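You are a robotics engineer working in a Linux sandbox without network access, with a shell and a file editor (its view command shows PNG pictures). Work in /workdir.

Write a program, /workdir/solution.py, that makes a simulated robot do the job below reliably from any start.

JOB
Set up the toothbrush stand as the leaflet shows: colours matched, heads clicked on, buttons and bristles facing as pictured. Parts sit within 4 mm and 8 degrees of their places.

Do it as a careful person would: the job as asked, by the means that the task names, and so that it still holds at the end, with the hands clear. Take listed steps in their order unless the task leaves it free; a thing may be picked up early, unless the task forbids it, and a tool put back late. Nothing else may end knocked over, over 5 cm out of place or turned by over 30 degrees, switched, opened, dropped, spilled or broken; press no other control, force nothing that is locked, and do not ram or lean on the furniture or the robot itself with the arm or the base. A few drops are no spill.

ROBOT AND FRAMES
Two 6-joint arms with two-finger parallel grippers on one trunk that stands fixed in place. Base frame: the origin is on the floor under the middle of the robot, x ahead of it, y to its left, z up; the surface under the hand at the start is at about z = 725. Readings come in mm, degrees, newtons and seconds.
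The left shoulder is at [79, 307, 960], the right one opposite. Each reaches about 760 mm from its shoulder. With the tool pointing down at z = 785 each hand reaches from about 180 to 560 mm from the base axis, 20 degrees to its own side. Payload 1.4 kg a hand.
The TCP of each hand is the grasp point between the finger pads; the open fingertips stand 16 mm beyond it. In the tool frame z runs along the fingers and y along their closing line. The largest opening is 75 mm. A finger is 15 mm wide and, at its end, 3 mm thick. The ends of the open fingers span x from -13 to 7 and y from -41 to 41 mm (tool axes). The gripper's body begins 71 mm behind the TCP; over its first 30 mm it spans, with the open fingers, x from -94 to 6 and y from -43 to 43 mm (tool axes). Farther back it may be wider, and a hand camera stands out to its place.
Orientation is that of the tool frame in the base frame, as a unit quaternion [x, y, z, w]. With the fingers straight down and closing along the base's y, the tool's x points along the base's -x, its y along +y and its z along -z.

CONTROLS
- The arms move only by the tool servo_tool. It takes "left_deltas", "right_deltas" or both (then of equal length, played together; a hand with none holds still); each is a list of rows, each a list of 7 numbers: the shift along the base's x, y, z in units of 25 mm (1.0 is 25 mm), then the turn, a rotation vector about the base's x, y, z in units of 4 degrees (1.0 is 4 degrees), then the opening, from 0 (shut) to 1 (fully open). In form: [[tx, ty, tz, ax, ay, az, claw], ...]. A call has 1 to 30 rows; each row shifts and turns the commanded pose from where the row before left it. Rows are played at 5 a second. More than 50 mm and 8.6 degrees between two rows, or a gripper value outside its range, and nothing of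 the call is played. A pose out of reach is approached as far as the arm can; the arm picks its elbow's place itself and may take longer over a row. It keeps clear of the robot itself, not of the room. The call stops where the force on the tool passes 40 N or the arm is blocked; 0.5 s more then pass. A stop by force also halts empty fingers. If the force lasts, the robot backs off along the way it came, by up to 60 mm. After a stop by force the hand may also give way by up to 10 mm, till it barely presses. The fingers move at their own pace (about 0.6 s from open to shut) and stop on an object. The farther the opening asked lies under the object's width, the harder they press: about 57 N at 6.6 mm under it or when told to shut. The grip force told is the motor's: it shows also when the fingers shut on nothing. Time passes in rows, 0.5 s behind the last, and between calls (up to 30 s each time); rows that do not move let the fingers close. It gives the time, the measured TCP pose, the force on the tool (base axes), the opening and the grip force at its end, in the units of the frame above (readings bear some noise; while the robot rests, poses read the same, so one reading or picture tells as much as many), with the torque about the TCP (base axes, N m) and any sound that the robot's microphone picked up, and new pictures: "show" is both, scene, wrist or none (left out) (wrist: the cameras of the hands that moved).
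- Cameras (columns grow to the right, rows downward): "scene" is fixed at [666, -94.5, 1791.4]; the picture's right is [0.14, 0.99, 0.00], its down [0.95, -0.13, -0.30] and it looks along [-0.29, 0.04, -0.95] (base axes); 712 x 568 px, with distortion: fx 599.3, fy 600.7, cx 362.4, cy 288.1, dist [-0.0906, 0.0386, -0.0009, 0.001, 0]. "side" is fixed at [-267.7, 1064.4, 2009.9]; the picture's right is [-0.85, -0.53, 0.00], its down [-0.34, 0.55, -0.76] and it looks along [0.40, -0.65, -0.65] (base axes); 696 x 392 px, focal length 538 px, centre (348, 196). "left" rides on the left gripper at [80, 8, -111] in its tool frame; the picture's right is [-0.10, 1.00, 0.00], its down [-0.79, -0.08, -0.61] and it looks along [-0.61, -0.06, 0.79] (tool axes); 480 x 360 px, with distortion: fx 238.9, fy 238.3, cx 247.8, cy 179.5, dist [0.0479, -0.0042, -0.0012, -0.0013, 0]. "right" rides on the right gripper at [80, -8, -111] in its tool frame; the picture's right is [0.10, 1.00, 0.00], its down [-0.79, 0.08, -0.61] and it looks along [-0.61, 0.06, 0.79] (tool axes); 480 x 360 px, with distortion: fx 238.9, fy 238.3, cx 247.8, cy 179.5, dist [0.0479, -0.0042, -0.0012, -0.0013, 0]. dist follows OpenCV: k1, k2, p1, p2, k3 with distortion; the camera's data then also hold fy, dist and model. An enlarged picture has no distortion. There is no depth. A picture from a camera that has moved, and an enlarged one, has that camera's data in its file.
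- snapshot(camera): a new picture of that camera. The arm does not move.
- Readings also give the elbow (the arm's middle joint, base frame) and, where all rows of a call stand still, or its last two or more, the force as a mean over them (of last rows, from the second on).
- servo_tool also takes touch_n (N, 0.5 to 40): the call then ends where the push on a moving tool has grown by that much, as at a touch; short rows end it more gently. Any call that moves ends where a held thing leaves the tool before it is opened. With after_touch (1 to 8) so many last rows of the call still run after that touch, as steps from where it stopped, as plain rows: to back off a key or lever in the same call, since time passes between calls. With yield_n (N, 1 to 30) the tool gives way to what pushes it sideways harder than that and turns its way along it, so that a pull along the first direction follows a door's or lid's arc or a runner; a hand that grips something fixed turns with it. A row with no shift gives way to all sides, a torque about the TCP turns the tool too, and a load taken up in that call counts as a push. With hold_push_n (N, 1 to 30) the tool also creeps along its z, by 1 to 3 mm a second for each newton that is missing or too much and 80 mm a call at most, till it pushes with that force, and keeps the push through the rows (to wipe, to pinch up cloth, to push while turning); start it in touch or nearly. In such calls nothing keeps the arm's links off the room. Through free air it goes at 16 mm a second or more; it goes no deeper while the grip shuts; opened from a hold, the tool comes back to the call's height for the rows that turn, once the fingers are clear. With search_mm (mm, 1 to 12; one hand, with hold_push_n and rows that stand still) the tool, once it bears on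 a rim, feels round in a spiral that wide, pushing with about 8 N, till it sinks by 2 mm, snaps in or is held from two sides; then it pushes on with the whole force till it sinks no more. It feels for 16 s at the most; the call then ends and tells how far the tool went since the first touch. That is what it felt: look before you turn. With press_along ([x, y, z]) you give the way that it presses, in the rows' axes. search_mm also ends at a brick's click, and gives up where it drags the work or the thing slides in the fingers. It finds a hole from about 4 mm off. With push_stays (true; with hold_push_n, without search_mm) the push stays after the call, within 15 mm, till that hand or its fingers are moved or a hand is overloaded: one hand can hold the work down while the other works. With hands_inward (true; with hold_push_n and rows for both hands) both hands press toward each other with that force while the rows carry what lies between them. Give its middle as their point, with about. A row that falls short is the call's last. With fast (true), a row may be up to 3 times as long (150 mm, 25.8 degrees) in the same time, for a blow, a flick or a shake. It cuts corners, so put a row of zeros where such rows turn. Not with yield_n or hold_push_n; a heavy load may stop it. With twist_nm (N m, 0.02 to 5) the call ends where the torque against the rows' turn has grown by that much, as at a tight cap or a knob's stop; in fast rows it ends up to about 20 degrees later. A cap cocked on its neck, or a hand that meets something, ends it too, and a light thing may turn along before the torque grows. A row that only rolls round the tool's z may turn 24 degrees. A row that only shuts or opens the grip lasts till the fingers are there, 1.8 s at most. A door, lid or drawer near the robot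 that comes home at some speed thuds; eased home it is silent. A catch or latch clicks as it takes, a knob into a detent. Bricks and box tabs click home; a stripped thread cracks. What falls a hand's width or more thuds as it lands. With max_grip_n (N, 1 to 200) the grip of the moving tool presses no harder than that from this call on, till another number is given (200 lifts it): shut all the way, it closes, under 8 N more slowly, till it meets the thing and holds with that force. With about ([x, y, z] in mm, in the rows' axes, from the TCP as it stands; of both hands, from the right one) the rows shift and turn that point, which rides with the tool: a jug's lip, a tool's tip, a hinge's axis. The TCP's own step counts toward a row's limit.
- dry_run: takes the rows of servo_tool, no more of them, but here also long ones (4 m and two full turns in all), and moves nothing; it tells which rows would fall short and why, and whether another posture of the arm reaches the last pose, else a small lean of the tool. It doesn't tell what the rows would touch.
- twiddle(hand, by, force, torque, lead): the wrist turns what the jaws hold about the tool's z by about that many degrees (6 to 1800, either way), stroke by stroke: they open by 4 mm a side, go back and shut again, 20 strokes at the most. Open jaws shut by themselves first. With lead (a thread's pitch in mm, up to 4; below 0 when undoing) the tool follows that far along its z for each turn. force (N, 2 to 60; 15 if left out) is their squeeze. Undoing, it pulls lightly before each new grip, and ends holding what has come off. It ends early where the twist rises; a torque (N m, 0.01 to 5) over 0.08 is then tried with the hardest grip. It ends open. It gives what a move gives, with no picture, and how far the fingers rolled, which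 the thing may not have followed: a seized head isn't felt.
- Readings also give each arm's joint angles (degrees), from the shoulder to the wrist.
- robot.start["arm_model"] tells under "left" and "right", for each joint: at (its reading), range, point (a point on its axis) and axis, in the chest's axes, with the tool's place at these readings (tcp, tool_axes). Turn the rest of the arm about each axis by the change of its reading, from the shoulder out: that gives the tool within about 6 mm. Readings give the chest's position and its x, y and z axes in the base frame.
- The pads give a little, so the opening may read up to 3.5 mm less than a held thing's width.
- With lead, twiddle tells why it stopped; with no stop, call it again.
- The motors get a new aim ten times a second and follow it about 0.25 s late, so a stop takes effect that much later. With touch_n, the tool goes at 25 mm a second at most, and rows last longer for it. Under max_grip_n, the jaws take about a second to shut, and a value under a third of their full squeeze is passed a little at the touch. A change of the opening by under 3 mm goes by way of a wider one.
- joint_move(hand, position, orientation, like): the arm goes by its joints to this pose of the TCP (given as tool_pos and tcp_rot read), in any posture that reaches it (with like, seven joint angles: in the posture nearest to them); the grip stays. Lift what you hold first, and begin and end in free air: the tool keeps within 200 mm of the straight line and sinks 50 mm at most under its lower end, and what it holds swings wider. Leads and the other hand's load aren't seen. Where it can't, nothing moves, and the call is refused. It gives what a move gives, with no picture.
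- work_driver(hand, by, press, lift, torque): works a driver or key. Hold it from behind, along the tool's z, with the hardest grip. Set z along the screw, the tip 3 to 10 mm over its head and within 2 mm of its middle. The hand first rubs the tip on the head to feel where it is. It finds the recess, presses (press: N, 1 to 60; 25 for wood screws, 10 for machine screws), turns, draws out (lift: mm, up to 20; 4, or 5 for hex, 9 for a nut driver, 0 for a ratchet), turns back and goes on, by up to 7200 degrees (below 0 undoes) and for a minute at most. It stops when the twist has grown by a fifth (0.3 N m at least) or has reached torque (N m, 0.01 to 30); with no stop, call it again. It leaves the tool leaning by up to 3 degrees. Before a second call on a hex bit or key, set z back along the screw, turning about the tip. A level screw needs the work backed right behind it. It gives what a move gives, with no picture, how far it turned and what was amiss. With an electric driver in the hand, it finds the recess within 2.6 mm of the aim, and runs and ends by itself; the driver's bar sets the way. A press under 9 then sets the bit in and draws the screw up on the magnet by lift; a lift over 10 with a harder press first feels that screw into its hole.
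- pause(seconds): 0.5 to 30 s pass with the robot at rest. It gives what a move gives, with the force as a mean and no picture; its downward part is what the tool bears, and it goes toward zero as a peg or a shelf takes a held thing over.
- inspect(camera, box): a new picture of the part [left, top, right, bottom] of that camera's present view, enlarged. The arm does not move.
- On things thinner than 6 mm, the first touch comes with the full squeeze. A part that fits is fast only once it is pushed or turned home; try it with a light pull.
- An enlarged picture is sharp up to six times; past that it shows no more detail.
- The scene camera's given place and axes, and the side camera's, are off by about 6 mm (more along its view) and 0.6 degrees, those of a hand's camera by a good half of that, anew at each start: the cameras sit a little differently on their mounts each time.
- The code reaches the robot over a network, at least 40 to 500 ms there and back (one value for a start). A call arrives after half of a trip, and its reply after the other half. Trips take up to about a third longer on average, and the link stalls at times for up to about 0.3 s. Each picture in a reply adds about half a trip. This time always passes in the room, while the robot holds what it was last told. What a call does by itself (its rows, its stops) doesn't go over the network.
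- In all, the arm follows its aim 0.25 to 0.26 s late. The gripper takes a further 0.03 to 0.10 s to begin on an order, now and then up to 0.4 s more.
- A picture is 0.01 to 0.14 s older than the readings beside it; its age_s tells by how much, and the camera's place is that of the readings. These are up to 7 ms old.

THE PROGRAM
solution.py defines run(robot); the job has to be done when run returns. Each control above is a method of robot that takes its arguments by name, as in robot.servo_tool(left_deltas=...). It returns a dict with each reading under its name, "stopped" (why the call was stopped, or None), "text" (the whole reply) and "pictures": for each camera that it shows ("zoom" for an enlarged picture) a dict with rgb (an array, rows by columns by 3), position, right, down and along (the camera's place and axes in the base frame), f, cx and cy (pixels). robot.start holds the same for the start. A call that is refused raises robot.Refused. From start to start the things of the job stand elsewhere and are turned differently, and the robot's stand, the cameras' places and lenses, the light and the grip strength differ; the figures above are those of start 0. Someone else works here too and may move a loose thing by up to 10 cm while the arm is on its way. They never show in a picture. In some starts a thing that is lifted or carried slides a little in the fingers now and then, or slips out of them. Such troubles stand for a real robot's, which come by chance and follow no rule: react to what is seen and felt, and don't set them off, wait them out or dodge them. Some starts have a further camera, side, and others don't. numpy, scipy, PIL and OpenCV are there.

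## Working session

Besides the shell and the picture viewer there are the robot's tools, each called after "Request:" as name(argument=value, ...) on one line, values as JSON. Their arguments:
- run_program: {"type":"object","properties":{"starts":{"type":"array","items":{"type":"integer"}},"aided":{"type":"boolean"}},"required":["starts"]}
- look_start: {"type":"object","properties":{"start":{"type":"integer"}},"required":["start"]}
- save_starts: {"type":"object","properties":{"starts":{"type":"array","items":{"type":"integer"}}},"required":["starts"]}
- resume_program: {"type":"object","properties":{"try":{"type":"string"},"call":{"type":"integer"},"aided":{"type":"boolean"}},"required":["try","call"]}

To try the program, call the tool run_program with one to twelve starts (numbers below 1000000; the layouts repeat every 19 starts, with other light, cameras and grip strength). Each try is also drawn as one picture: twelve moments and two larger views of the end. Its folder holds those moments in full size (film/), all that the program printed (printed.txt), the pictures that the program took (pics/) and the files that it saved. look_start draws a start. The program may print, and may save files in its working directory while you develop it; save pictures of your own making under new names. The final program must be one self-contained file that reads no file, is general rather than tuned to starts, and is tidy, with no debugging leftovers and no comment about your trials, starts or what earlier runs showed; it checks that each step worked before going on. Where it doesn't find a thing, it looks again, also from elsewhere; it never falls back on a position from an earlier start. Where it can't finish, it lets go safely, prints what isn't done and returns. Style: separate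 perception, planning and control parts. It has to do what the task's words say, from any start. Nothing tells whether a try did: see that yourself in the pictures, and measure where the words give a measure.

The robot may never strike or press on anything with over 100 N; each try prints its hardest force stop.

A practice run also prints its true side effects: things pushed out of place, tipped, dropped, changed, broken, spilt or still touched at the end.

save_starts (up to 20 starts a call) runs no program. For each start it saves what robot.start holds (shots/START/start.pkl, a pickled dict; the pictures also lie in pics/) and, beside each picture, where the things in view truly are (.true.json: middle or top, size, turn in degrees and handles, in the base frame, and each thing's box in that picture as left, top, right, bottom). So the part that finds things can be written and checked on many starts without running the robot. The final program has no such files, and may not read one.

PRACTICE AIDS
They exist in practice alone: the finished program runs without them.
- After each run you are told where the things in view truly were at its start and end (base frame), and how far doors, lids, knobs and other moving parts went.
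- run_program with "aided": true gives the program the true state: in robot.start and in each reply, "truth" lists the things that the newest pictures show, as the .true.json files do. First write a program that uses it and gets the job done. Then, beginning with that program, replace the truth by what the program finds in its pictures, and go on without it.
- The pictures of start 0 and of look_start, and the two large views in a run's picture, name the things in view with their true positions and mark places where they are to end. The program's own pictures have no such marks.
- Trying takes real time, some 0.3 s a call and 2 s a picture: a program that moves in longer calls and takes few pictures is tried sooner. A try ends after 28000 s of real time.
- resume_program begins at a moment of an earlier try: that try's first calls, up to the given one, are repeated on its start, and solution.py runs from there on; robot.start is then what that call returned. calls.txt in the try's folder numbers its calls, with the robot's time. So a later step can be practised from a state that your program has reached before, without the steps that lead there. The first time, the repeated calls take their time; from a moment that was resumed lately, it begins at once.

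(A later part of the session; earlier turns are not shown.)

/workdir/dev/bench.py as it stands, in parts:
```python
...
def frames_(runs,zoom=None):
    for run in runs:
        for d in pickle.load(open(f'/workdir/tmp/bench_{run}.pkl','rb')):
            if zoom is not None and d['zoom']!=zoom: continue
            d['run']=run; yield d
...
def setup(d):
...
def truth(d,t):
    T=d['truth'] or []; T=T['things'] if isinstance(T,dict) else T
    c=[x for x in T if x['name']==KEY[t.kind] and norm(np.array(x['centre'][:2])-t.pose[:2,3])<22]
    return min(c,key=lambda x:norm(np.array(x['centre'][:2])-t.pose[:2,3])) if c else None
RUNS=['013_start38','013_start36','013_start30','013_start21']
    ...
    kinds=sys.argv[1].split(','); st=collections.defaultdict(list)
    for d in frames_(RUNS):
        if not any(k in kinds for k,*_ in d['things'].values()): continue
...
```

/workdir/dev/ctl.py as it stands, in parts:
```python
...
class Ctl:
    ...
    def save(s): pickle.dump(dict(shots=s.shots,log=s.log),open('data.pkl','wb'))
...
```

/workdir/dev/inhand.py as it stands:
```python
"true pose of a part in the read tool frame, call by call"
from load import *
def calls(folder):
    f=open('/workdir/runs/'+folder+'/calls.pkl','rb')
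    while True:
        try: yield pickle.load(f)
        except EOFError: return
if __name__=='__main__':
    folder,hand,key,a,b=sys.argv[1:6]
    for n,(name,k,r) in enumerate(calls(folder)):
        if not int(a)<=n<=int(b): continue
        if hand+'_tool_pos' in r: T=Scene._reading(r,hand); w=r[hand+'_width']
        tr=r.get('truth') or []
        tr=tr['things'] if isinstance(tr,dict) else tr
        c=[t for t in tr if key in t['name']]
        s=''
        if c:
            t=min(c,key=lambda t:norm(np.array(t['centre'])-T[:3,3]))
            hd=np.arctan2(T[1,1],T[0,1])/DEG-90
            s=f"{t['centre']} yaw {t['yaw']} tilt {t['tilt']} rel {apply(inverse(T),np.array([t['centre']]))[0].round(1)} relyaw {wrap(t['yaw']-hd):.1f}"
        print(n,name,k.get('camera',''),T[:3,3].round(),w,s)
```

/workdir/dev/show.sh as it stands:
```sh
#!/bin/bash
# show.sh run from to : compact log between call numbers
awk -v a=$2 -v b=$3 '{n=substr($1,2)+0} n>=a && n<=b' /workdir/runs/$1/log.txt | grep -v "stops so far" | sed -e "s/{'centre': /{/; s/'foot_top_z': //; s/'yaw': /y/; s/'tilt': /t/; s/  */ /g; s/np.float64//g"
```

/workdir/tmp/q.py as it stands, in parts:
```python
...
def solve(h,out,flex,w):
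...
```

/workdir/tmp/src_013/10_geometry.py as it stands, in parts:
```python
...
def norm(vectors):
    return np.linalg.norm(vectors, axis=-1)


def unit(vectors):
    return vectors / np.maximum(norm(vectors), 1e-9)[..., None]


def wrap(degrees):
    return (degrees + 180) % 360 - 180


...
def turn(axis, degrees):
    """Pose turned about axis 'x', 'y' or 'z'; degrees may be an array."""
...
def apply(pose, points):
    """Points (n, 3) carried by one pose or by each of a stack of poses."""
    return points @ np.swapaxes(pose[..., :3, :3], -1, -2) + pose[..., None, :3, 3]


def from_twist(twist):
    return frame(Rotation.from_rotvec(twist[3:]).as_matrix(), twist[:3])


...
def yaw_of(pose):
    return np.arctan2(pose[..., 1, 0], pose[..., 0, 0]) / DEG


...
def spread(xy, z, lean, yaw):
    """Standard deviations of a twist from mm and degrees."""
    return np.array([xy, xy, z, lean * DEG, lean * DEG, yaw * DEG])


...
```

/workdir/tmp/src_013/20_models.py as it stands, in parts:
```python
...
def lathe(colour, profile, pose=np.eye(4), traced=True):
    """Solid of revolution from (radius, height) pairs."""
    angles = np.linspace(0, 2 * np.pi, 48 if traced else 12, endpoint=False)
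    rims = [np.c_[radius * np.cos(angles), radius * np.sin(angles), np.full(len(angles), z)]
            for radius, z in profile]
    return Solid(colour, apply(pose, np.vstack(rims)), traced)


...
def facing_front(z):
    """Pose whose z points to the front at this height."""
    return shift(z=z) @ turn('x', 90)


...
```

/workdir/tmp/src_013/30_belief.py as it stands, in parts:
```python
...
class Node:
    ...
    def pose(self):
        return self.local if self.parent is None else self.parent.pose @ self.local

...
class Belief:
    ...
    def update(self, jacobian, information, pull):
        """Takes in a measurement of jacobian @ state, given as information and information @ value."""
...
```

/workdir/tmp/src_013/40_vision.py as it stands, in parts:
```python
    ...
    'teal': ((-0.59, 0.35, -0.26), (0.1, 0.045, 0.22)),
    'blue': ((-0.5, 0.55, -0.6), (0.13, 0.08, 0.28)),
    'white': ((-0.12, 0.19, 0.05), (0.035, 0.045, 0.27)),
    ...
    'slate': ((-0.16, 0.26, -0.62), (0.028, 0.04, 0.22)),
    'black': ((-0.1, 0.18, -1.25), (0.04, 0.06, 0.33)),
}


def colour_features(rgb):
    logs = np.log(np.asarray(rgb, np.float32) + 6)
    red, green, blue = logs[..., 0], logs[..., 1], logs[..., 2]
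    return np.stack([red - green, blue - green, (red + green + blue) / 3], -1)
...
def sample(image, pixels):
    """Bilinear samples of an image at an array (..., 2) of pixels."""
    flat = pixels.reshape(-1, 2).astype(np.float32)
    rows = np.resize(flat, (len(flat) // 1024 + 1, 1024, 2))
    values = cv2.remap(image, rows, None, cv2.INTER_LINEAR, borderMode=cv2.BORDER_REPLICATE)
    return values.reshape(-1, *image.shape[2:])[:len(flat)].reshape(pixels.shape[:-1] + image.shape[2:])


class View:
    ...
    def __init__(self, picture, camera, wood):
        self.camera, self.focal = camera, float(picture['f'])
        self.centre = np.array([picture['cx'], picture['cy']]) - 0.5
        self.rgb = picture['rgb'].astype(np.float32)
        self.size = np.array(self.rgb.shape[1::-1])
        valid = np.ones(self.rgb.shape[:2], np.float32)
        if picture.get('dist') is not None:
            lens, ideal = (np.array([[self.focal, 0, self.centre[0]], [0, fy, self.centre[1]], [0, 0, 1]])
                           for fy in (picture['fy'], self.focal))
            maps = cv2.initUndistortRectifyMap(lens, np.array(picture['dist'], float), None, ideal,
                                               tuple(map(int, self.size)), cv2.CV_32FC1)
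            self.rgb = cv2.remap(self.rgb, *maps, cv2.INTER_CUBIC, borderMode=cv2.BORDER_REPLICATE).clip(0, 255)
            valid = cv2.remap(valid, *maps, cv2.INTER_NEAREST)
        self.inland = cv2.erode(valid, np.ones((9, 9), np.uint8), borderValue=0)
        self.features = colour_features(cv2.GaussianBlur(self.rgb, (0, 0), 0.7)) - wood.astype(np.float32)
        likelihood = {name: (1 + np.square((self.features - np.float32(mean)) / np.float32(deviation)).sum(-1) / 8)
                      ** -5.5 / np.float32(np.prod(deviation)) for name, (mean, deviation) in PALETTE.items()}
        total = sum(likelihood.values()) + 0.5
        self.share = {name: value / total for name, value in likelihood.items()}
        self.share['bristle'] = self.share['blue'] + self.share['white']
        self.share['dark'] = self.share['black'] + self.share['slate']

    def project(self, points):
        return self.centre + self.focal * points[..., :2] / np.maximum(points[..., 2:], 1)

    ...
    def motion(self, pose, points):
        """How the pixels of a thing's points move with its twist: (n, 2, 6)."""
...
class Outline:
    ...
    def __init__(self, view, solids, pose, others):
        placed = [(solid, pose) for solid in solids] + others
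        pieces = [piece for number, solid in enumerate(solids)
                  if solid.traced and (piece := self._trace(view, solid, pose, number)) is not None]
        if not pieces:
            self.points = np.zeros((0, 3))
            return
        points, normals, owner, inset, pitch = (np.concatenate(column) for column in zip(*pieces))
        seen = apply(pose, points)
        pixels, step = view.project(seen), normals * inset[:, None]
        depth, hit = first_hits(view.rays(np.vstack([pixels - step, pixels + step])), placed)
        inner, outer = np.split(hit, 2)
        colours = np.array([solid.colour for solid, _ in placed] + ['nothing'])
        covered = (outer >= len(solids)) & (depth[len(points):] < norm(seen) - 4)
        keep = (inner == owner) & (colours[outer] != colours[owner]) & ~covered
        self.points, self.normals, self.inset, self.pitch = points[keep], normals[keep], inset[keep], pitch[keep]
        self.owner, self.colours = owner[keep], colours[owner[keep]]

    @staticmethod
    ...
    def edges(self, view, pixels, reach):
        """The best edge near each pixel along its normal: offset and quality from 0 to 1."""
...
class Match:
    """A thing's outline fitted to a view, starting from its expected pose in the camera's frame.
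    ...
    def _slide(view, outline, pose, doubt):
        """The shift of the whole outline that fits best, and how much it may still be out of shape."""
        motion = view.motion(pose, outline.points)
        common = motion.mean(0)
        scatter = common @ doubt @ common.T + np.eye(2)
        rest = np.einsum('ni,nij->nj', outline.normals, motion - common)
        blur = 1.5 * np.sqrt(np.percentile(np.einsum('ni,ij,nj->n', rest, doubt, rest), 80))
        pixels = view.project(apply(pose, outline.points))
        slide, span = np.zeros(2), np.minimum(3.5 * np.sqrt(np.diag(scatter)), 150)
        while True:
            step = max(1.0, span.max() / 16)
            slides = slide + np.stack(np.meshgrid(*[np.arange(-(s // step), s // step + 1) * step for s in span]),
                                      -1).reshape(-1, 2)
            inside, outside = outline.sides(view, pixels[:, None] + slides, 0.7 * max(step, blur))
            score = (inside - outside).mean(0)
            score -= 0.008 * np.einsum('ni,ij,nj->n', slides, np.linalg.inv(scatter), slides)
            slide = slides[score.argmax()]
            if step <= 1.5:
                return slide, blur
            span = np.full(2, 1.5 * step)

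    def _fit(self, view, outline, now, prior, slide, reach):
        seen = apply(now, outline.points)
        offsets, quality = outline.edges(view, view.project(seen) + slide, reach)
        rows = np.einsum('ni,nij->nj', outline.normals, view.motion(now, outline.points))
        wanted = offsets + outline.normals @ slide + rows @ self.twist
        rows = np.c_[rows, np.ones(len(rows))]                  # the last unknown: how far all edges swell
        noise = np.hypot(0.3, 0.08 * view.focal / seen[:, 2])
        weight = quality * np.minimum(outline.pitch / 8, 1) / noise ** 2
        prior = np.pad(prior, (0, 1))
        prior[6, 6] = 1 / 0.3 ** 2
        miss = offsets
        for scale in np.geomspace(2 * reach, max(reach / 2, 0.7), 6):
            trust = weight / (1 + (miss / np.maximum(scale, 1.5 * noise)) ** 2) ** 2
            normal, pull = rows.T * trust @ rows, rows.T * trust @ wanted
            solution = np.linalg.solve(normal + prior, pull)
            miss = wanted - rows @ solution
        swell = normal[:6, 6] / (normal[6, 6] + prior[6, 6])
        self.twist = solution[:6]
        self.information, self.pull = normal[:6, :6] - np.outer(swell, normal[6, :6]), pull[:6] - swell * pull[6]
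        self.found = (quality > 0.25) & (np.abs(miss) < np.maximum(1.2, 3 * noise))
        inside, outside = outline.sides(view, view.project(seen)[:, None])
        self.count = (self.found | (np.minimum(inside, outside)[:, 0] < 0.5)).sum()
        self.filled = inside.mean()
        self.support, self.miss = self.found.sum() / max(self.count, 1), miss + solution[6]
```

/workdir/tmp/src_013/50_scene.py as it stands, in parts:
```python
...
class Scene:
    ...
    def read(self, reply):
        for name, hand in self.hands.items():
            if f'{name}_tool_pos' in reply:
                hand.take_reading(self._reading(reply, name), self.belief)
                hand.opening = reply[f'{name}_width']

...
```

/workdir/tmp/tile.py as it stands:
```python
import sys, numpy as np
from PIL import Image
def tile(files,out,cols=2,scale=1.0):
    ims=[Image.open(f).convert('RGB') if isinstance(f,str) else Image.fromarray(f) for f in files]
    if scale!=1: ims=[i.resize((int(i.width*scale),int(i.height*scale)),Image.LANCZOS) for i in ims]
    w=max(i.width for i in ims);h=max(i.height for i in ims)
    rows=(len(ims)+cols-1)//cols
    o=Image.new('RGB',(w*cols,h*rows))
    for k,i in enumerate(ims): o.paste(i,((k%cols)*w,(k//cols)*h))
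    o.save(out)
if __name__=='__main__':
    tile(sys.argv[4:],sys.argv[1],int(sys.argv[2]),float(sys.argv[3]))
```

```bash
cd /workdir; python3 - <<'E'
import re
p='src/40_vision.py'; s=open(p).read()
s=s.replace("""    'blue': ((-0.5, 0.55, -0.6), (0.13, 0.08, 0.28)),""","""    'blue': ((-0.5, 0.55, -0.8), (0.13, 0.08, 0.42)),""")
s=s.replace("""    'black': ((-0.1, 0.18, -1.25), (0.04, 0.06, 0.33)),
}
""","""    'black': ((-0.1, 0.18, -1.25), (0.04, 0.06, 0.33)),
}
# Mixtures of those, and which one stands for a solid's colour when it may lie in the shade.
MIXTURES = {'dark': ('slate', 'black'), 'grey': ('white', 'slate', 'black'), 'bristle': ('blue', 'white'),
            'tufts': ('blue', 'white', 'slate', 'black')}
SHADED = {'slate': 'dark', 'white': 'grey', 'bristle': 'tufts'}
""")
s=s.replace("""        self.share['bristle'] = self.share['blue'] + self.share['white']
        self.share['dark'] = self.share['black'] + self.share['slate']
""","""        self.share.update({name: sum(self.share[part] for part in parts) for name, parts in MIXTURES.items()})
""")
s=s.replace("""        keep = (inner == owner) & (colours[outer] != colours[owner]) & ~covered
        self.points, self.normals, self.inset, self.pitch = points[keep], normals[keep], inset[keep], pitch[keep]
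        self.owner, self.colours = owner[keep], colours[owner[keep]]
""","""        inside, outside = colours[owner], colours[outer]
        keep = (inner == owner) & (outside != inside) & ~covered & ~(np.isin(inside, list(SHADED)) & (outside == 'dark'))
        self.points, self.normals, self.inset, self.pitch = points[keep], normals[keep], inset[keep], pitch[keep]
        self.colours = np.array([own if beside in SHADED else SHADED.get(own, own)
                                 for own, beside in zip(inside[keep], outside[keep])])
""")
open(p,'w').write(s)
E
cd dev; sed -i "s/    for d in frames_(RUNS):/    for i,d in enumerate(frames_(RUNS)):\n        if i%int((sys.argv+['1'])[2]): continue/" bench.py; (python3 bench.py head 1 > ../tmp/b1.txt &  python3 bench.py stand,dispenser,holder,handle 3 > ../tmp/b2.txt; wait); cat ../tmp/b1.txt ../tmp/b2.txt; ./show.sh 013_start38 418 450 | cut -c1-200
```

```text
('head', '', '', False) 84 support [0.72 0.77 0.82] count 36.0 yaw 0  
('head', '', '', True) 324 support [0.67 0.76 0.82] count 46.0 yaw 89 [-4.6 -3.  -0.4  2.9  5. ] 1.9
('head', '', 'zoom', True) 217 support [0.6  0.78 0.86] count 87.0 yaw 63 [-5.7 -1.7 -0.4  0.3  1.3] 1.1
('head', 'held', '', True) 32 support [0.62 0.66 0.7 ] count 43.0 yaw 0  
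('head', 'held', 'zoom', True) 87 support [0.86 0.93 0.98] count 55.0 yaw 6 [0.2 0.2 0.7 1.1 1.5] 1.5
('dispenser', '', '', False) 18 support [0.91 0.93 0.95] count 98.0 yaw 0  
('dispenser', '', '', True) 62 support [0.91 0.94 0.96] count 113.0 yaw 0  
('dispenser', '', 'zoom', True) 50 support [0.94 0.96 0.98] count 99.0 yaw 0  
('dispenser', 'held', '', True) 1 support [0.74 0.74 0.74] count 238.0 yaw 0  
('dispenser', 'held', 'zoom', True) 3 support [0.75 0.78 0.83] count 160.0 yaw 0  
('handle', '', '', False) 43 support [0.88 0.91 0.95] count 50.0 yaw 12 [-1.5 -0.7  0.   1.   2.7] 2.2
('handle', '', '', True) 158 support [0.93 0.95 0.98] count 79.0 yaw 104 [-2.6 -1.4 -0.3  0.5  1.4] 1.2
('handle', '', 'zoom', True) 154 support [0.07 0.91 0.96] count 55.5 yaw 58 [-5.2 -3.2  0.2  3.3  8.3] 1.2
('handle', 'held', '', True) 10 support [0.9  0.93 0.95] count 127.0 yaw 9 [-2.4 -1.6 -0.3  0.5  1.7] 1.0
('handle', 'held', 'zoom', True) 8 support [0.94 0.96 0.98] count 34.0 yaw 3 [-3.1 -2.9 -2.2 -1.3 -0.9] 0.9
('holder', '', '', False) 21 support [0.98 0.99 1.  ] count 94.0 yaw 19 [-179.9 -179.8 -179.6  179.7  179.8] 0.1
('holder', '', '', True) 34 support [0.98 0.99 1.  ] count 66.5 yaw 34 [-180.  -179.8  179.4  179.7  180. ] 0.2
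('holder', '', 'zoom', True) 22 support [0.93 0.96 1.  ] count 47.5 yaw 22 [-180.  -179.9 -179.6  179.6  179.9] 0.2
('stand', '', '', False) 21 support [0.93 0.95 0.97] count 177.0 yaw 21 [-0.7 -0.3 -0.   0.2  0.3] 0.1
('stand', '', '', True) 77 support [0.9  0.92 0.94] count 168.0 yaw 76 [-0.9 -0.7 -0.1  0.2  0.3] 0.1
('stand', '', 'zoom', True) 50 support [0.84 0.89 0.95] count 148.0 yaw 50 [-0.9 -0.7 -0.   0.2  0.4] 0.1
[419 891s] see right z beak:120/0.89/1
[419 891s] aligned [0.1 0.5 0.5] [ 0.2 -0. 0.2] 
[420 893s] gripped beaker w 49.9 in hand 
[422 896s] see right z beak:119/0.76/2w
[422 896s] lifted hd45 t30 at[ 1. 1. 73.] plan hd40 t30 at[ 0. 0. 75.] {[507.0, 15.0, 786.0], y-155.0, t1, [748.0, 825.0]}
[422 896s] set 0.2 ('stand', 'hd66 t29 at[ 394. -170. 810.]') 0s
[422 896s] way right 52 4.4s
[424 907s] see right disp:175/0.85/7 beak:119/0.95/1 stan:99/0.96/3 puhand:59/0.93/4 orhand:35/0.71/0 thhead:84/0.95/2 grhand:25/0.88/1 hold:39/0.97/1 sehead:24/0.79/0w fihead:23/0.83/0 puring:14/0.86
[426 915s] see right stan:122/0.95/4 beak:119/0.94/2 disp:59/0.97/0 puhand:48/0.92/1 orhand:43/0.93/0 grhand:38/0.89/2
[427 918s] move rel [ 0.9 0.2 55.5] rot [ 0.2 -0.1 -1.1] sd [0.6 1. 0.7] push -0.0 F [-0.1, 0.3, 0.1] 
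[428 918s] see right z stan:196/0.97/9 beak:84/0.95/2 disp:75/0.95/0 puhand:16/1.00/0 - orhand:8/0.88/0 -
[429 920s] move rel [ 0.8 -0.1 55.2] rot [-0. 0.1 -0.8] sd [0.4 0.9 0.4] push -0.0 F [0.1, 0.2, 0.4] 
[430 920s] see right z stan:193/0.99/3 beak:84/0.93/1 disp:69/0.96/0 puhand:16/0.94/1 -
[431 922s] move rel [-1.5 1.5 51.9] rot [ 0.1 0.1 -0.8] sd [0.4 0.9 0.4] push -0.0 F [1.4, 1.0, 0.7] 
[432 922s] see right z stan:189/0.99/1 beak:84/0.94/2 disp:56/0.98/0 puhand:14/1.00/0 -
[432 922s] aligned [ 1. -0.3 3. ] [ 0.1 -0.2 -0.1] rel [-1.1 0.6 52. ] rot [-0. 0.2 -0.9] sd [0.3 0.3 0.3]
[433 926s] move rel [ 0.3 0.4 40.2] rot [-0.1 -0.1 -0.9] sd [0.5 0.9 0.5] push -0.0 F [0.4, 0.6, -0.6] 
[434 929s] move rel [ 1. -0.5 6.7] rot [-0. -0.2 -1. ] sd [0.8 1.1 0.8] push -0.0 F [-0.5, 0.1, 3.5] 
[435 930s] move rel [ 0.8 -0.3 6.4] rot [ 0.1 -0.3 -0.9] sd [0.8 1.1 0.8] push 2.0 F [-0.8, -0.7, 3.7] 
[436 931s] move rel [0.6 0.4 6.5] rot [ 0.1 -0.2 -0.9] sd [0.8 1.1 0.8] push 3.0 F [-1.0, -1.5, 6.4] 
[438 936s] move rel [ 0.8 -0.9 55.7] rot [ 0.1 -0.3 -1.1] sd [1. 1.3 1. ] push -0.0 F [0.4, 0.8, -0.6] 
[439 937s] move rel [ 0.6 -1.3 55.4] rot [-0.2 -0.2 -1. ] sd [1.9 2. 1.5] push -0.0 F [0.2, -0.1, -1.6] 
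[440 937s] see right z stan:192/0.99/4 beak:84/0.95/1 disp:69/0.99/0 puhand:16/1.00/1 -
[441 939s] move rel [ 1.5 -1.1 57.4] rot [-0. -0.3 -1.3] sd [0.5 0.9 0.6] push -0.0 F [-0.1, -0.2, -0.1] 
[442 939s] see right z stan:197/0.98/1 beak:84/0.96/0 disp:78/0.97/1 puhand:17/1.00/1 - orhand:8/1.00/0 -
[443 942s] move rel [ 0.9 -0.7 56.3] rot [ 0. -0.3 -1.2] sd [0.4 0.8 0.4] push -0.0 F [0.1, 0.1, -0.4] 
[444 942s] see right z stan:195/0.98/1 beak:85/0.95/0 disp:70/1.00/0 puhand:16/1.00/1 - orhand:8/0.88/0 -
[445 944s] move rel [-0.8 0.6 56. ] rot [ 0.1 0. -1.1] sd [0.4 0.8 0.4] push -0.0 F [0.0, 0.8, -0.6] 
[446 944s] see right z stan:197/0.98/2 beak:84/0.96/0 disp:64/0.95/0 puhand:16/1.00/0 - orhand:8/0.88/0 -
[446 944s] aligned [-0.1 0.9 -1. ] [ 0.1 -0. 0.2] rel [-0.3 -0.9 56. ] rot [-0.1 0.1 -1.3] sd [0.3 0.3 0.3]
[447 948s] move rel [ 0.7 0.8 36.5] rot [-0.1 -0. -0.9] sd [0.6 0.9 0.6] push -0.0 F [0.4, 0.2, 0.6] 
[448 951s] move rel [-0.1 1.6 7.6] rot [ 0.1 0.1 -0.8] sd [0.8 1.1 0.8] push -0.0 F [-3.4, -2.5, 8.2] 
[449 952s] move rel [-0.1 1.1 7.7] rot [ 0.2 0.3 -1.2] sd [0.8 1.1 0.8] push 2.0 F [-3.1, -1.8, 9.3] 
[450 953s] move rel [-0.1 1.3 7.6] rot [ 0.2 0.3 -1.2] sd [0.8 1.1 0.8] push 3.0 F [-3.2, -1.9, 9.6] 
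```

```bash
cd /workdir/dev; sed -i 's/^        if not int(a)<=n<=int(b): continue/        if hand+"_tool_pos" in r: T=Scene._reading(r,hand); w=r[hand+"_width"]\n        if not int(a)<=n<=int(b): continue/' inhand.py; python3 inhand.py 013_start38 right beaker 420 450 | grep servo | cut -c1-150; cd ..; python3 tmp/tile.py tmp/a.png 2 1 runs/013_start38/ov/{0422_right,0426_right,0430_right,0535_right}.jpg
```

```text
420 servo_tool  [511.  12. 794.] 49.9 [508.0, 14.0, 763.0] yaw -155.0 tilt 0 rel [15.   2.3 27.6] relyaw 157.1
421 servo_tool  [510.  12. 817.] 49.9 [507.0, 15.0, 786.0] yaw -155.0 tilt 1 rel [14.2  3.1 28. ] relyaw 157.0
423 servo_tool  [ 452. -138.  885.] 49.9 [450.0, -137.0, 854.0] yaw -143.0 tilt 2 rel [14.2  0.6 27.6] relyaw 157.1
425 servo_tool  [ 403. -183.  877.] 49.9 [402.0, -184.0, 846.0] yaw -137.0 tilt 1 rel [15.7 -1.6 26.7] relyaw 157.6
427 servo_tool  [ 403. -182.  861.] 49.9 [402.0, -183.0, 831.0] yaw -137.0 tilt 1 rel [15.2 -1.4 26.1] relyaw 157.5
429 servo_tool  [ 403. -181.  860.] 49.9 [402.0, -182.0, 829.0] yaw -137.0 tilt 1 rel [15.4 -1.2 26.3] relyaw 157.2
431 servo_tool  [ 401. -180.  856.] 49.9 [399.0, -181.0, 825.0] yaw -137.0 tilt 1 rel [15.8 -0.9 26.6] relyaw 157.1
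433 servo_tool  [ 402. -181.  844.] 49.9 [401.0, -181.0, 813.0] yaw -137.0 tilt 1 rel [15.5 -1.1 26.7] relyaw 157.2
434 servo_tool  [ 403. -182.  811.] 49.9 [402.0, -182.0, 780.0] yaw -137.0 tilt 1 rel [15.4 -1.4 26.6] relyaw 157.3
435 servo_tool  [ 402. -182.  810.] 49.9 [402.0, -182.0, 780.0] yaw -137.0 tilt 0 rel [15.2 -1.7 26.4] relyaw 157.3
436 servo_tool  [ 402. -181.  811.] 49.9 [402.0, -182.0, 780.0] yaw -137.0 tilt 0 rel [15.6 -2.3 26.3] relyaw 157.3
437 servo_tool  [ 402. -182.  812.] 49.9 [401.0, -182.0, 781.0] yaw -137.0 tilt 1 rel [15.8 -1.  26.7] relyaw 157.3
438 servo_tool  [ 403. -182.  860.] 49.9 [402.0, -182.0, 829.0] yaw -137.0 tilt 1 rel [15.1 -1.  26.8] relyaw 157.4
439 servo_tool  [ 403. -182.  859.] 49.9 [402.0, -183.0, 829.0] yaw -137.0 tilt 1 rel [15.4 -1.3 26.2] relyaw 157.4
441 servo_tool  [ 404. -181.  860.] 49.9 [403.0, -182.0, 829.0] yaw -137.0 tilt 0 rel [15.9 -1.5 26.2] relyaw 157.4
443 servo_tool  [ 403. -181.  858.] 49.9 [402.0, -182.0, 828.0] yaw -137.0 tilt 0 rel [15.9 -1.2 25.9] relyaw 157.4
445 servo_tool  [ 401. -180.  858.] 49.9 [401.0, -181.0, 827.0] yaw -137.0 tilt 0 rel [15.8 -1.9 26.9] relyaw 157.4
447 servo_tool  [ 402. -180.  839.] 49.9 [401.0, -180.0, 808.0] yaw -137.0 tilt 0 rel [15.8 -0.9 26.4] relyaw 157.2
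448 servo_tool  [ 401. -180.  810.] 49.9 [401.0, -180.0, 780.0] yaw -137.0 tilt 0 rel [15.3 -2.  26.1] relyaw 157.1
449 servo_tool  [ 402. -180.  810.] 49.9 [401.0, -180.0, 780.0] yaw -137.0 tilt 1 rel [15.1 -1.5 26.4] relyaw 157.5
450 servo_tool  [ 402. -180.  810.] 49.9 [401.0, -180.0, 780.0] yaw -137.0 tilt 1 rel [15.2 -1.7 26.2] relyaw 157.5
```

View /workdir/tmp/a.png

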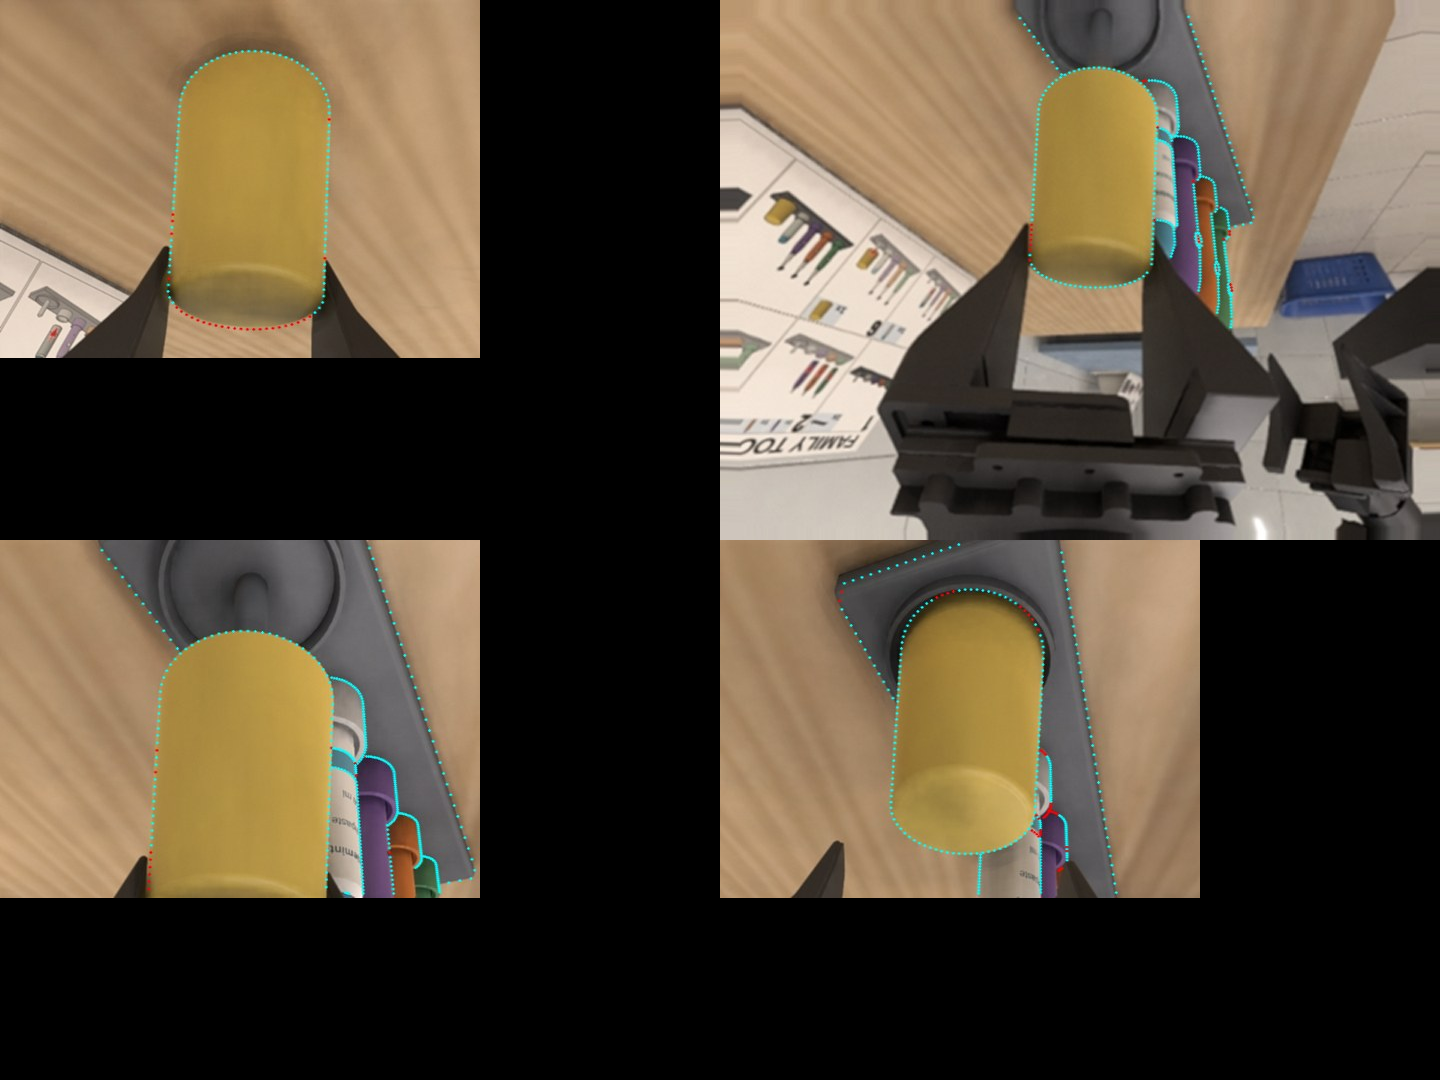

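```bash
cd /workdir/dev; cat > rim.py <<'E'
from bench import *
ims=[]
for d in frames_(RUNS):
    if (d['run'][-2:],d['n']) in (('38',430),('38',444)) or (d['name'] in HANDS and d['zoom'] and len(ims)<6 and d['n']%3==0):
        st=d['things']['stand'][2]; v,back,nodes,others=setup(d)
        c=apply(back@st,np.array([[112,0,15.]])); p=v.project(c)[0]
        if not (c[0,2]>0 and 90<p[0]<390 and (70<p[1]<290 or d['n'] in(430,444))) : continue
        t=_T_=[n for n in nodes if n.kind=='stand'][0]
        m=Match(v,t.shape,back@st,np.diag(spread(1,1,.3,.5)**2),others(t)); P=back@st@from_twist(m.twist)
        # rectify the plane z=17
        g=np.stack(np.broadcast_arrays(np.arange(70,155,.2)[None],np.arange(42,-42,-.2)[:,None],17.),-1)
        im=(255*(sample(v.rgb,v.project(apply(P,g)))/255)**.6).clip(0,255).astype('u1').copy()
        for r in (30,33): cv2.circle(im,(int((112.5-70)*5*16),int(42*5*16)),r*5*16,(255,0,0),1,cv2.LINE_AA,4)
        ims.append(im); print(d['run'],d['n'],m.support)
ims=(ims+[ims[0]*0]*8)[:8]
Image.fromarray(np.vstack([np.hstack(ims[:4]),np.hstack(ims[4:])])).save('/workdir/tmp/a.png')
E
python3 rim.py
```

```text
013_start38 99 0.8796992481203008
013_start38 430 0.9948186528497409
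013_start38 444 0.9794871794871794
013_start38 543 0.8
013_start38 555 1.0
013_start36 384 0.9743589743589743
```

View /workdir/tmp/a.png

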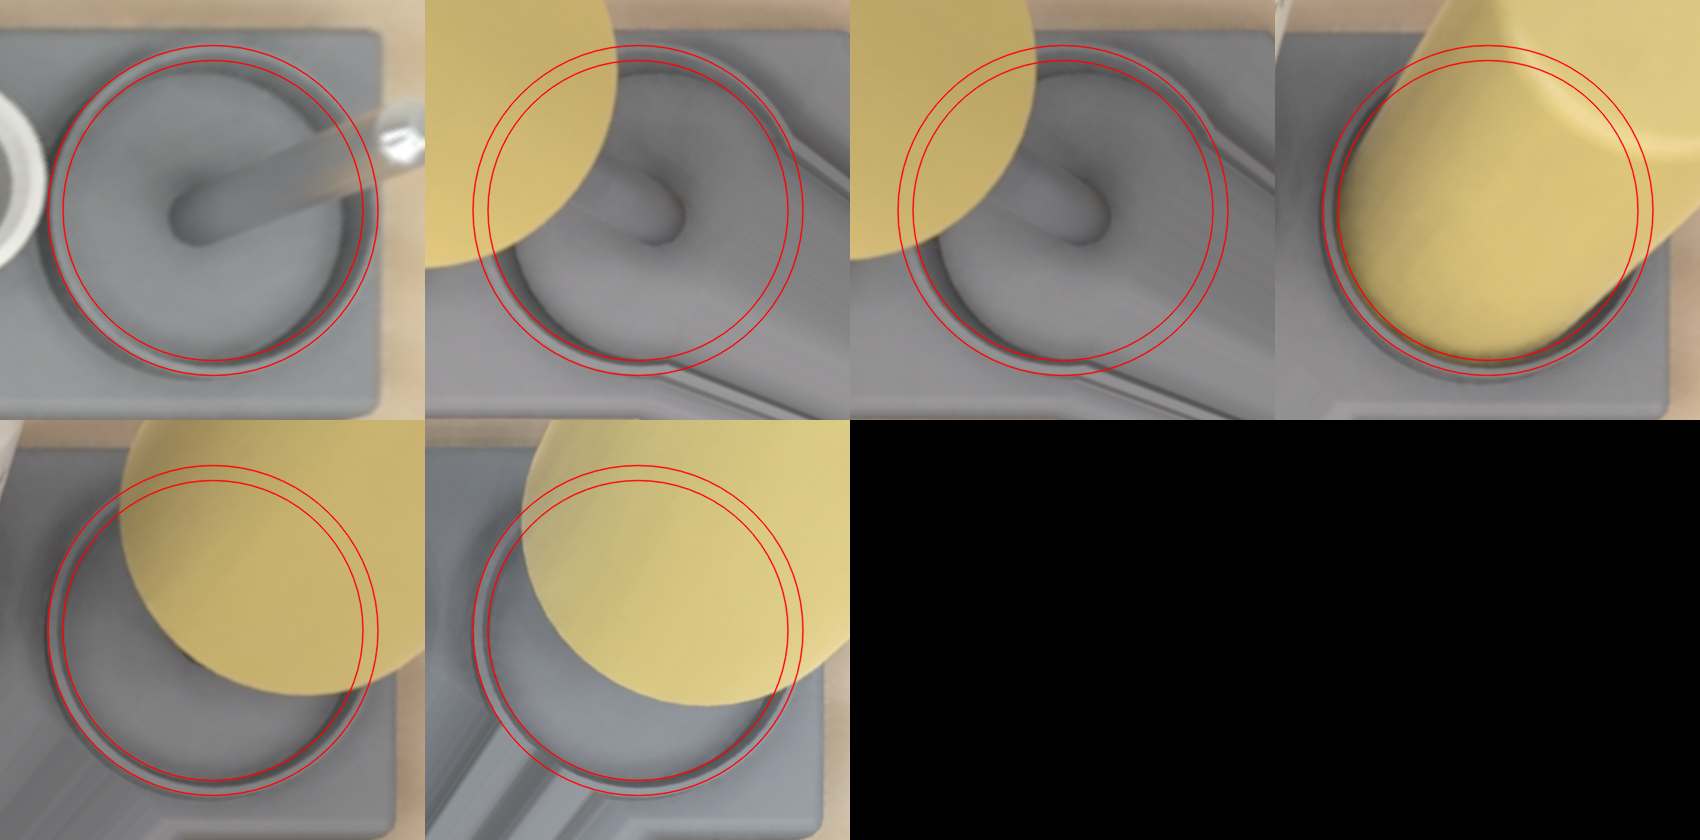

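```bash
cd /workdir/dev; cat > worst.py <<'E'
"worst.py kind zoom(0/1) lo hi [held]: crops of matches with support in the range"
from bench import *
kind,zoom,lo,hi=sys.argv[1],int(sys.argv[2]),float(sys.argv[3]),float(sys.argv[4]); ims=[]
D=list(frames_(RUNS,bool(zoom))); np.random.default_rng(1).shuffle(D)
for d in D:
    if len(ims)>=12: break
    v,back,nodes,others=setup(d)
    for t in nodes:
        if t.kind!=kind: continue
        m=Match(v,t.shape,back@t.pose,np.diag(spread(1,1,.7,6)**2),others(t))
        if m.count<30 or not lo<=m.support<hi: continue
        P=back@t.pose@from_twist(m.twist); px=v.project(apply(P,m.outline.points)); c=(px.min(0)+px.max(0))/2; k=min(380/np.ptp(px,axis=0).max(),7)
        M=np.array([[k,0,140-k*c[0]],[0,k,210-k*c[1]]]); im=cv2.warpAffine((255*(v.rgb/255)**.7).astype('u1'),M,(280,420),flags=cv2.INTER_CUBIC)
        for p,f in zip(px@M[:,:2].T+M[:,2],m.found): cv2.circle(im,tuple(int(x) for x in p*16),16,(0,255,255) if f else (255,0,0),-1,cv2.LINE_AA,4)
        cv2.putText(im,f"{d['run'][-2:]}:{d['n']} {m.count} {m.support:.2f}",(4,16),0,.5,(255,255,0),1); ims.append(im); break
ims=(ims+[ims[0]*0]*12)[:12]
Image.fromarray(np.vstack([np.hstack(ims[:6]),np.hstack(ims[6:])])).save('/workdir/tmp/a.png')
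E
python3 worst.py head 1 0.55 0.86
```

```text
(no output)
```

View /workdir/tmp/a.png

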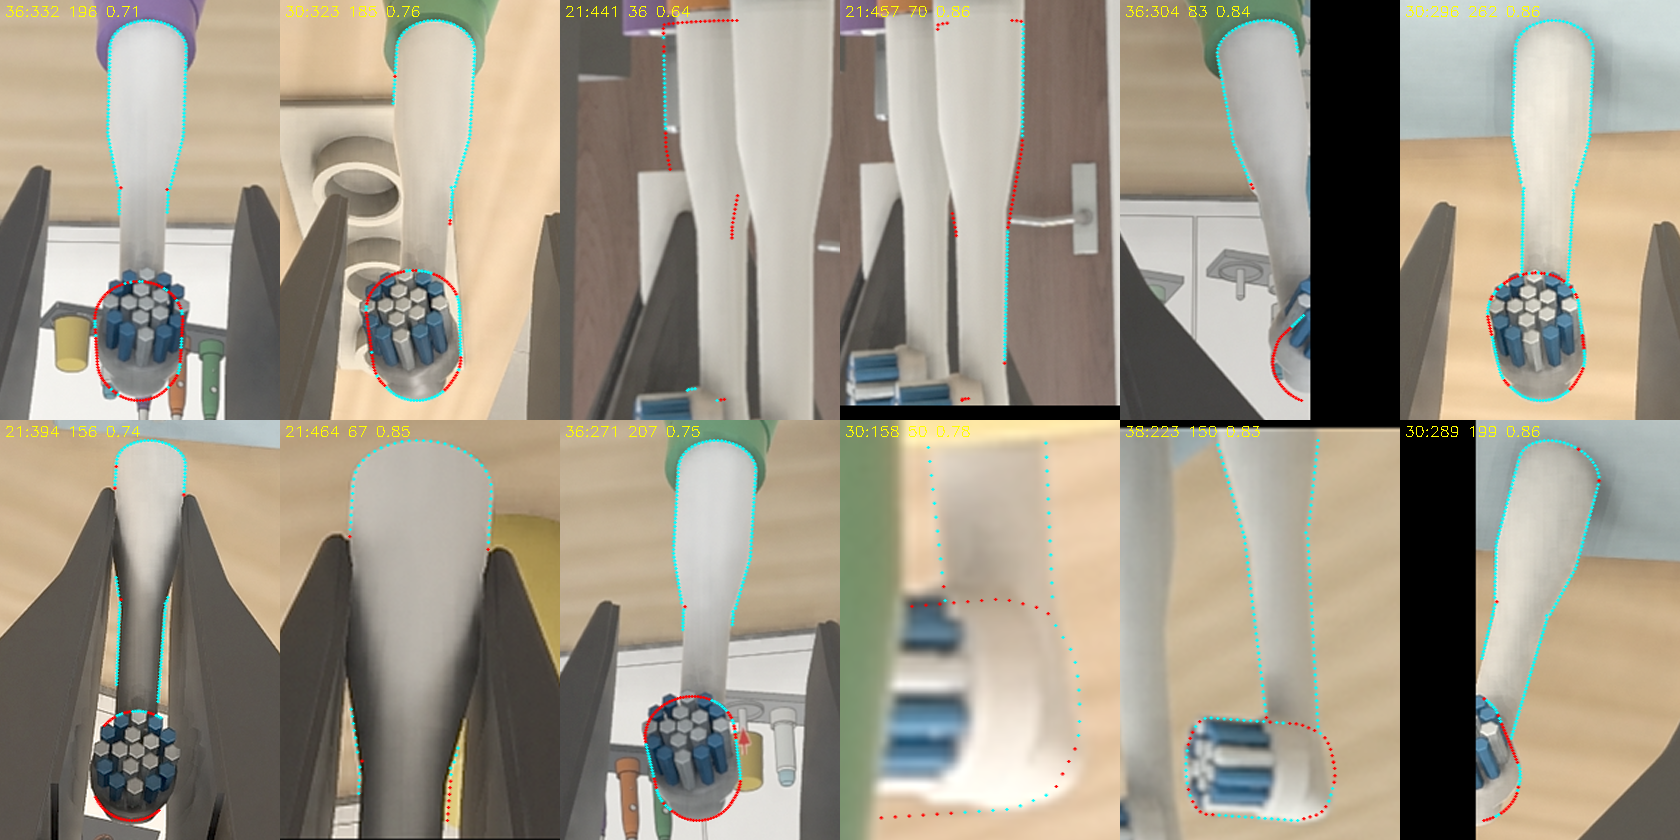

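```bash
cd /workdir; python3 - <<'E'
p='src/40_vision.py'; s=open(p).read()
s=s.replace("""        self.colours = np.array([own if""","""        self.owner, self.rough = owner[keep], np.where(inside[keep] == 'bristle', 0.35, 0.08)
        self.colours = np.array([own if""")
s=s.replace("noise = np.hypot(0.3, 0.08 * view.focal / seen[:, 2])","noise = np.hypot(0.3, outline.rough * view.focal / seen[:, 2])")
s=s.replace("keep = (inner == owner) & (outside != inside) & ~covered & ~(np.isin(inside, list(SHADED)) & (outside == 'dark'))",
"""keep = (inner == owner) & (outside != inside) & ~covered
        keep &= ~(np.isin(inside, list(SHADED)) & np.isin(outside, ('dark', 'bristle')))""")
open(p,'w').write(s)
E
cd dev; cat > headfit.py <<'E'
from bench import *
p=dict(e0=7.,e1=6.6,z1=20.,e2=4.1,z2=33.,e3=3.2,zt=70.5,dr=6.5,dz=64.5,db=-.6,df=3.6,tr=6.,tf=12.8)
def model(p):
    g=types.SimpleNamespace(**p)
    return [lathe('white',[(g.e0,0),(g.e1,g.z1),(g.e2,g.z2)]),lathe('white',[(g.e2,g.z2),(g.e3,g.zt)]),lathe('white',[(g.dr,g.db),(g.dr,g.df)],facing_front(g.dz)),lathe('bristle',[(g.tr,g.df),(g.tr,g.tf)],facing_front(g.dz))]
def signed(view,solid,pose,px):
    uv=view.project(apply(pose,solid.points)); h=uv[cv2.convexHull(uv.astype('f4'),returnPoints=False).ravel()]
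    e=np.roll(h,-1,0)-h; k=norm(e)>1e-3; n=unit(e[k])@[[0,-1],[1,0]]
    return (px@n.T-(h[k]*n).sum(1)).max(1)
obs=[]
for d in frames_(RUNS,True):
    v,back,nodes,others=setup(d); use=0
    for t in nodes:
        if t.kind=='head' and t.par=='rack' and (tr:=truth(d,t)):
            P=back@t.pose@turn('z',wrap(tr['yaw']-yaw_of(t.pose))); o=others(t)
            m=Match(v,model(p),P,np.diag(spread(1,1,.5,1)**2),o)
            if m.count>100 and m.support>.7 and len(obs)<70: obs.append((v,P,o)); use=1
    if use: v.features=None
print(len(obs)); K=list(p)
for it in range(3):
    M=model(p); Md=[model({**p,k:p[k]+.05}) for k in K]; A=np.eye(len(K))/1.5**2; B=np.zeros(len(K)); sup=[]
    for v,P,o in obs:
        m=Match(v,M,P,np.diag(spread(1,1,.5,1)**2),o); Q=P@from_twist(m.twist); ol=m.outline; sup.append(m.support)
        px=v.project(apply(Q,ol.points)); off,q=ol.edges(v,px,4.); J=np.zeros((len(px),len(K)))
        for i in set(ol.owner):
            c=ol.owner==i; b=signed(v,M[i],Q,px[c])
            J[c]=np.transpose([(b-signed(v,Mk[i],Q,px[c]))/.05 for Mk in Md])
        R=np.einsum('ni,nij->nj',ol.normals,v.motion(Q,ol.points)); sc=v.focal/apply(Q,ol.points)[:,2]
        w=q*np.minimum(ol.pitch/8,1)/np.hypot(.4,ol.rough*sc)**2/(1+(off/(.5*sc+.5))**2)
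        X=np.c_[J,R]; H=X.T*w@X; g=X.T*w@off; n=len(K); pr=np.diag(spread(1,1,.5,1)**-2); H[n:,n:]+=pr; g[n:]-=pr@m.twist
        Gm=H[:n,n:]@np.linalg.inv(H[n:,n:]); A+=H[:n,:n]-Gm@H[n:,:n]; B+=g[:n]-Gm@g[n:]
    dp=np.linalg.solve(A,B); p={k:p[k]+x for k,x in zip(K,dp)}
    print(np.percentile(sup,(10,50)).round(2),{k:round(float(x),2) for k,x in p.items()})
print(np.sqrt(np.diag(np.linalg.inv(A))).round(2))
E
python3 headfit.py; grep -o '"size": \[[^]]*\]' ../shots/0/pics/*scene*.true.json | sort | uniq -c; python3 -c "
import json,glob
T=json.load(open(glob.glob('/workdir/shots/0/pics/*scene*.true.json')[0])); T=T['things'] if isinstance(T,dict) else T
print({t['name']:t['size'] for t in T})"
```

```text
70
[0.82 0.87] {'e0': 7.19, 'e1': 6.47, 'z1': 20.78, 'e2': 3.92, 'z2': 32.46, 'e3': 3.09, 'zt': 70.22, 'dr': 6.32, 'dz': 64.17, 'db': -0.92, 'df': 4.28, 'tr': 6.06, 'tf': 12.74}
[0.85 0.89] {'e0': 7.21, 'e1': 6.43, 'z1': 21.1, 'e2': 3.91, 'z2': 32.37, 'e3': 3.08, 'zt': 70.22, 'dr': 6.26, 'dz': 64.18, 'db': -1.13, 'df': 5.0, 'tr': 6.1, 'tf': 12.68}
[0.84 0.91] {'e0': 7.21, 'e1': 6.42, 'z1': 21.19, 'e2': 3.92, 'z2': 32.3, 'e3': 3.06, 'zt': 70.21, 'dr': 6.24, 'dz': 64.17, 'db': -1.22, 'df': 5.57, 'tr': 6.11, 'tf': 12.66}
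[0.02 0.02 0.15 0.01 0.11 0.03 0.08 0.03 0.07 0.08 0.16 0.04 0.1 ]
      3 "size": [14.0, 20.0, 71.0]
      1 "size": [150.0, 100.0, 22.0]
      3 "size": [18.0, 18.0, 8.0]
      1 "size": [200.0, 70.0, 20.0]
      3 "size": [27.0, 27.0, 148.0]
      1 "size": [28.0, 28.0, 116.0]
      1 "size": [305.0, 80.0, 60.0]
      1 "size": [56.0, 56.0, 76.0]
{'toothbrush stand': [305.0, 80.0, 60.0], 'toothbrush handle': [27.0, 27.0, 148.0], 'marker ring': [18.0, 18.0, 8.0], 'toothpaste dispenser': [28.0, 28.0, 116.0], 'rinsing beaker': [56.0, 56.0, 76.0], 'brush head': [14.0, 20.0, 71.0], 'handle holder': [200.0, 70.0, 20.0], 'brush head rack': [150.0, 100.0, 22.0]}
```

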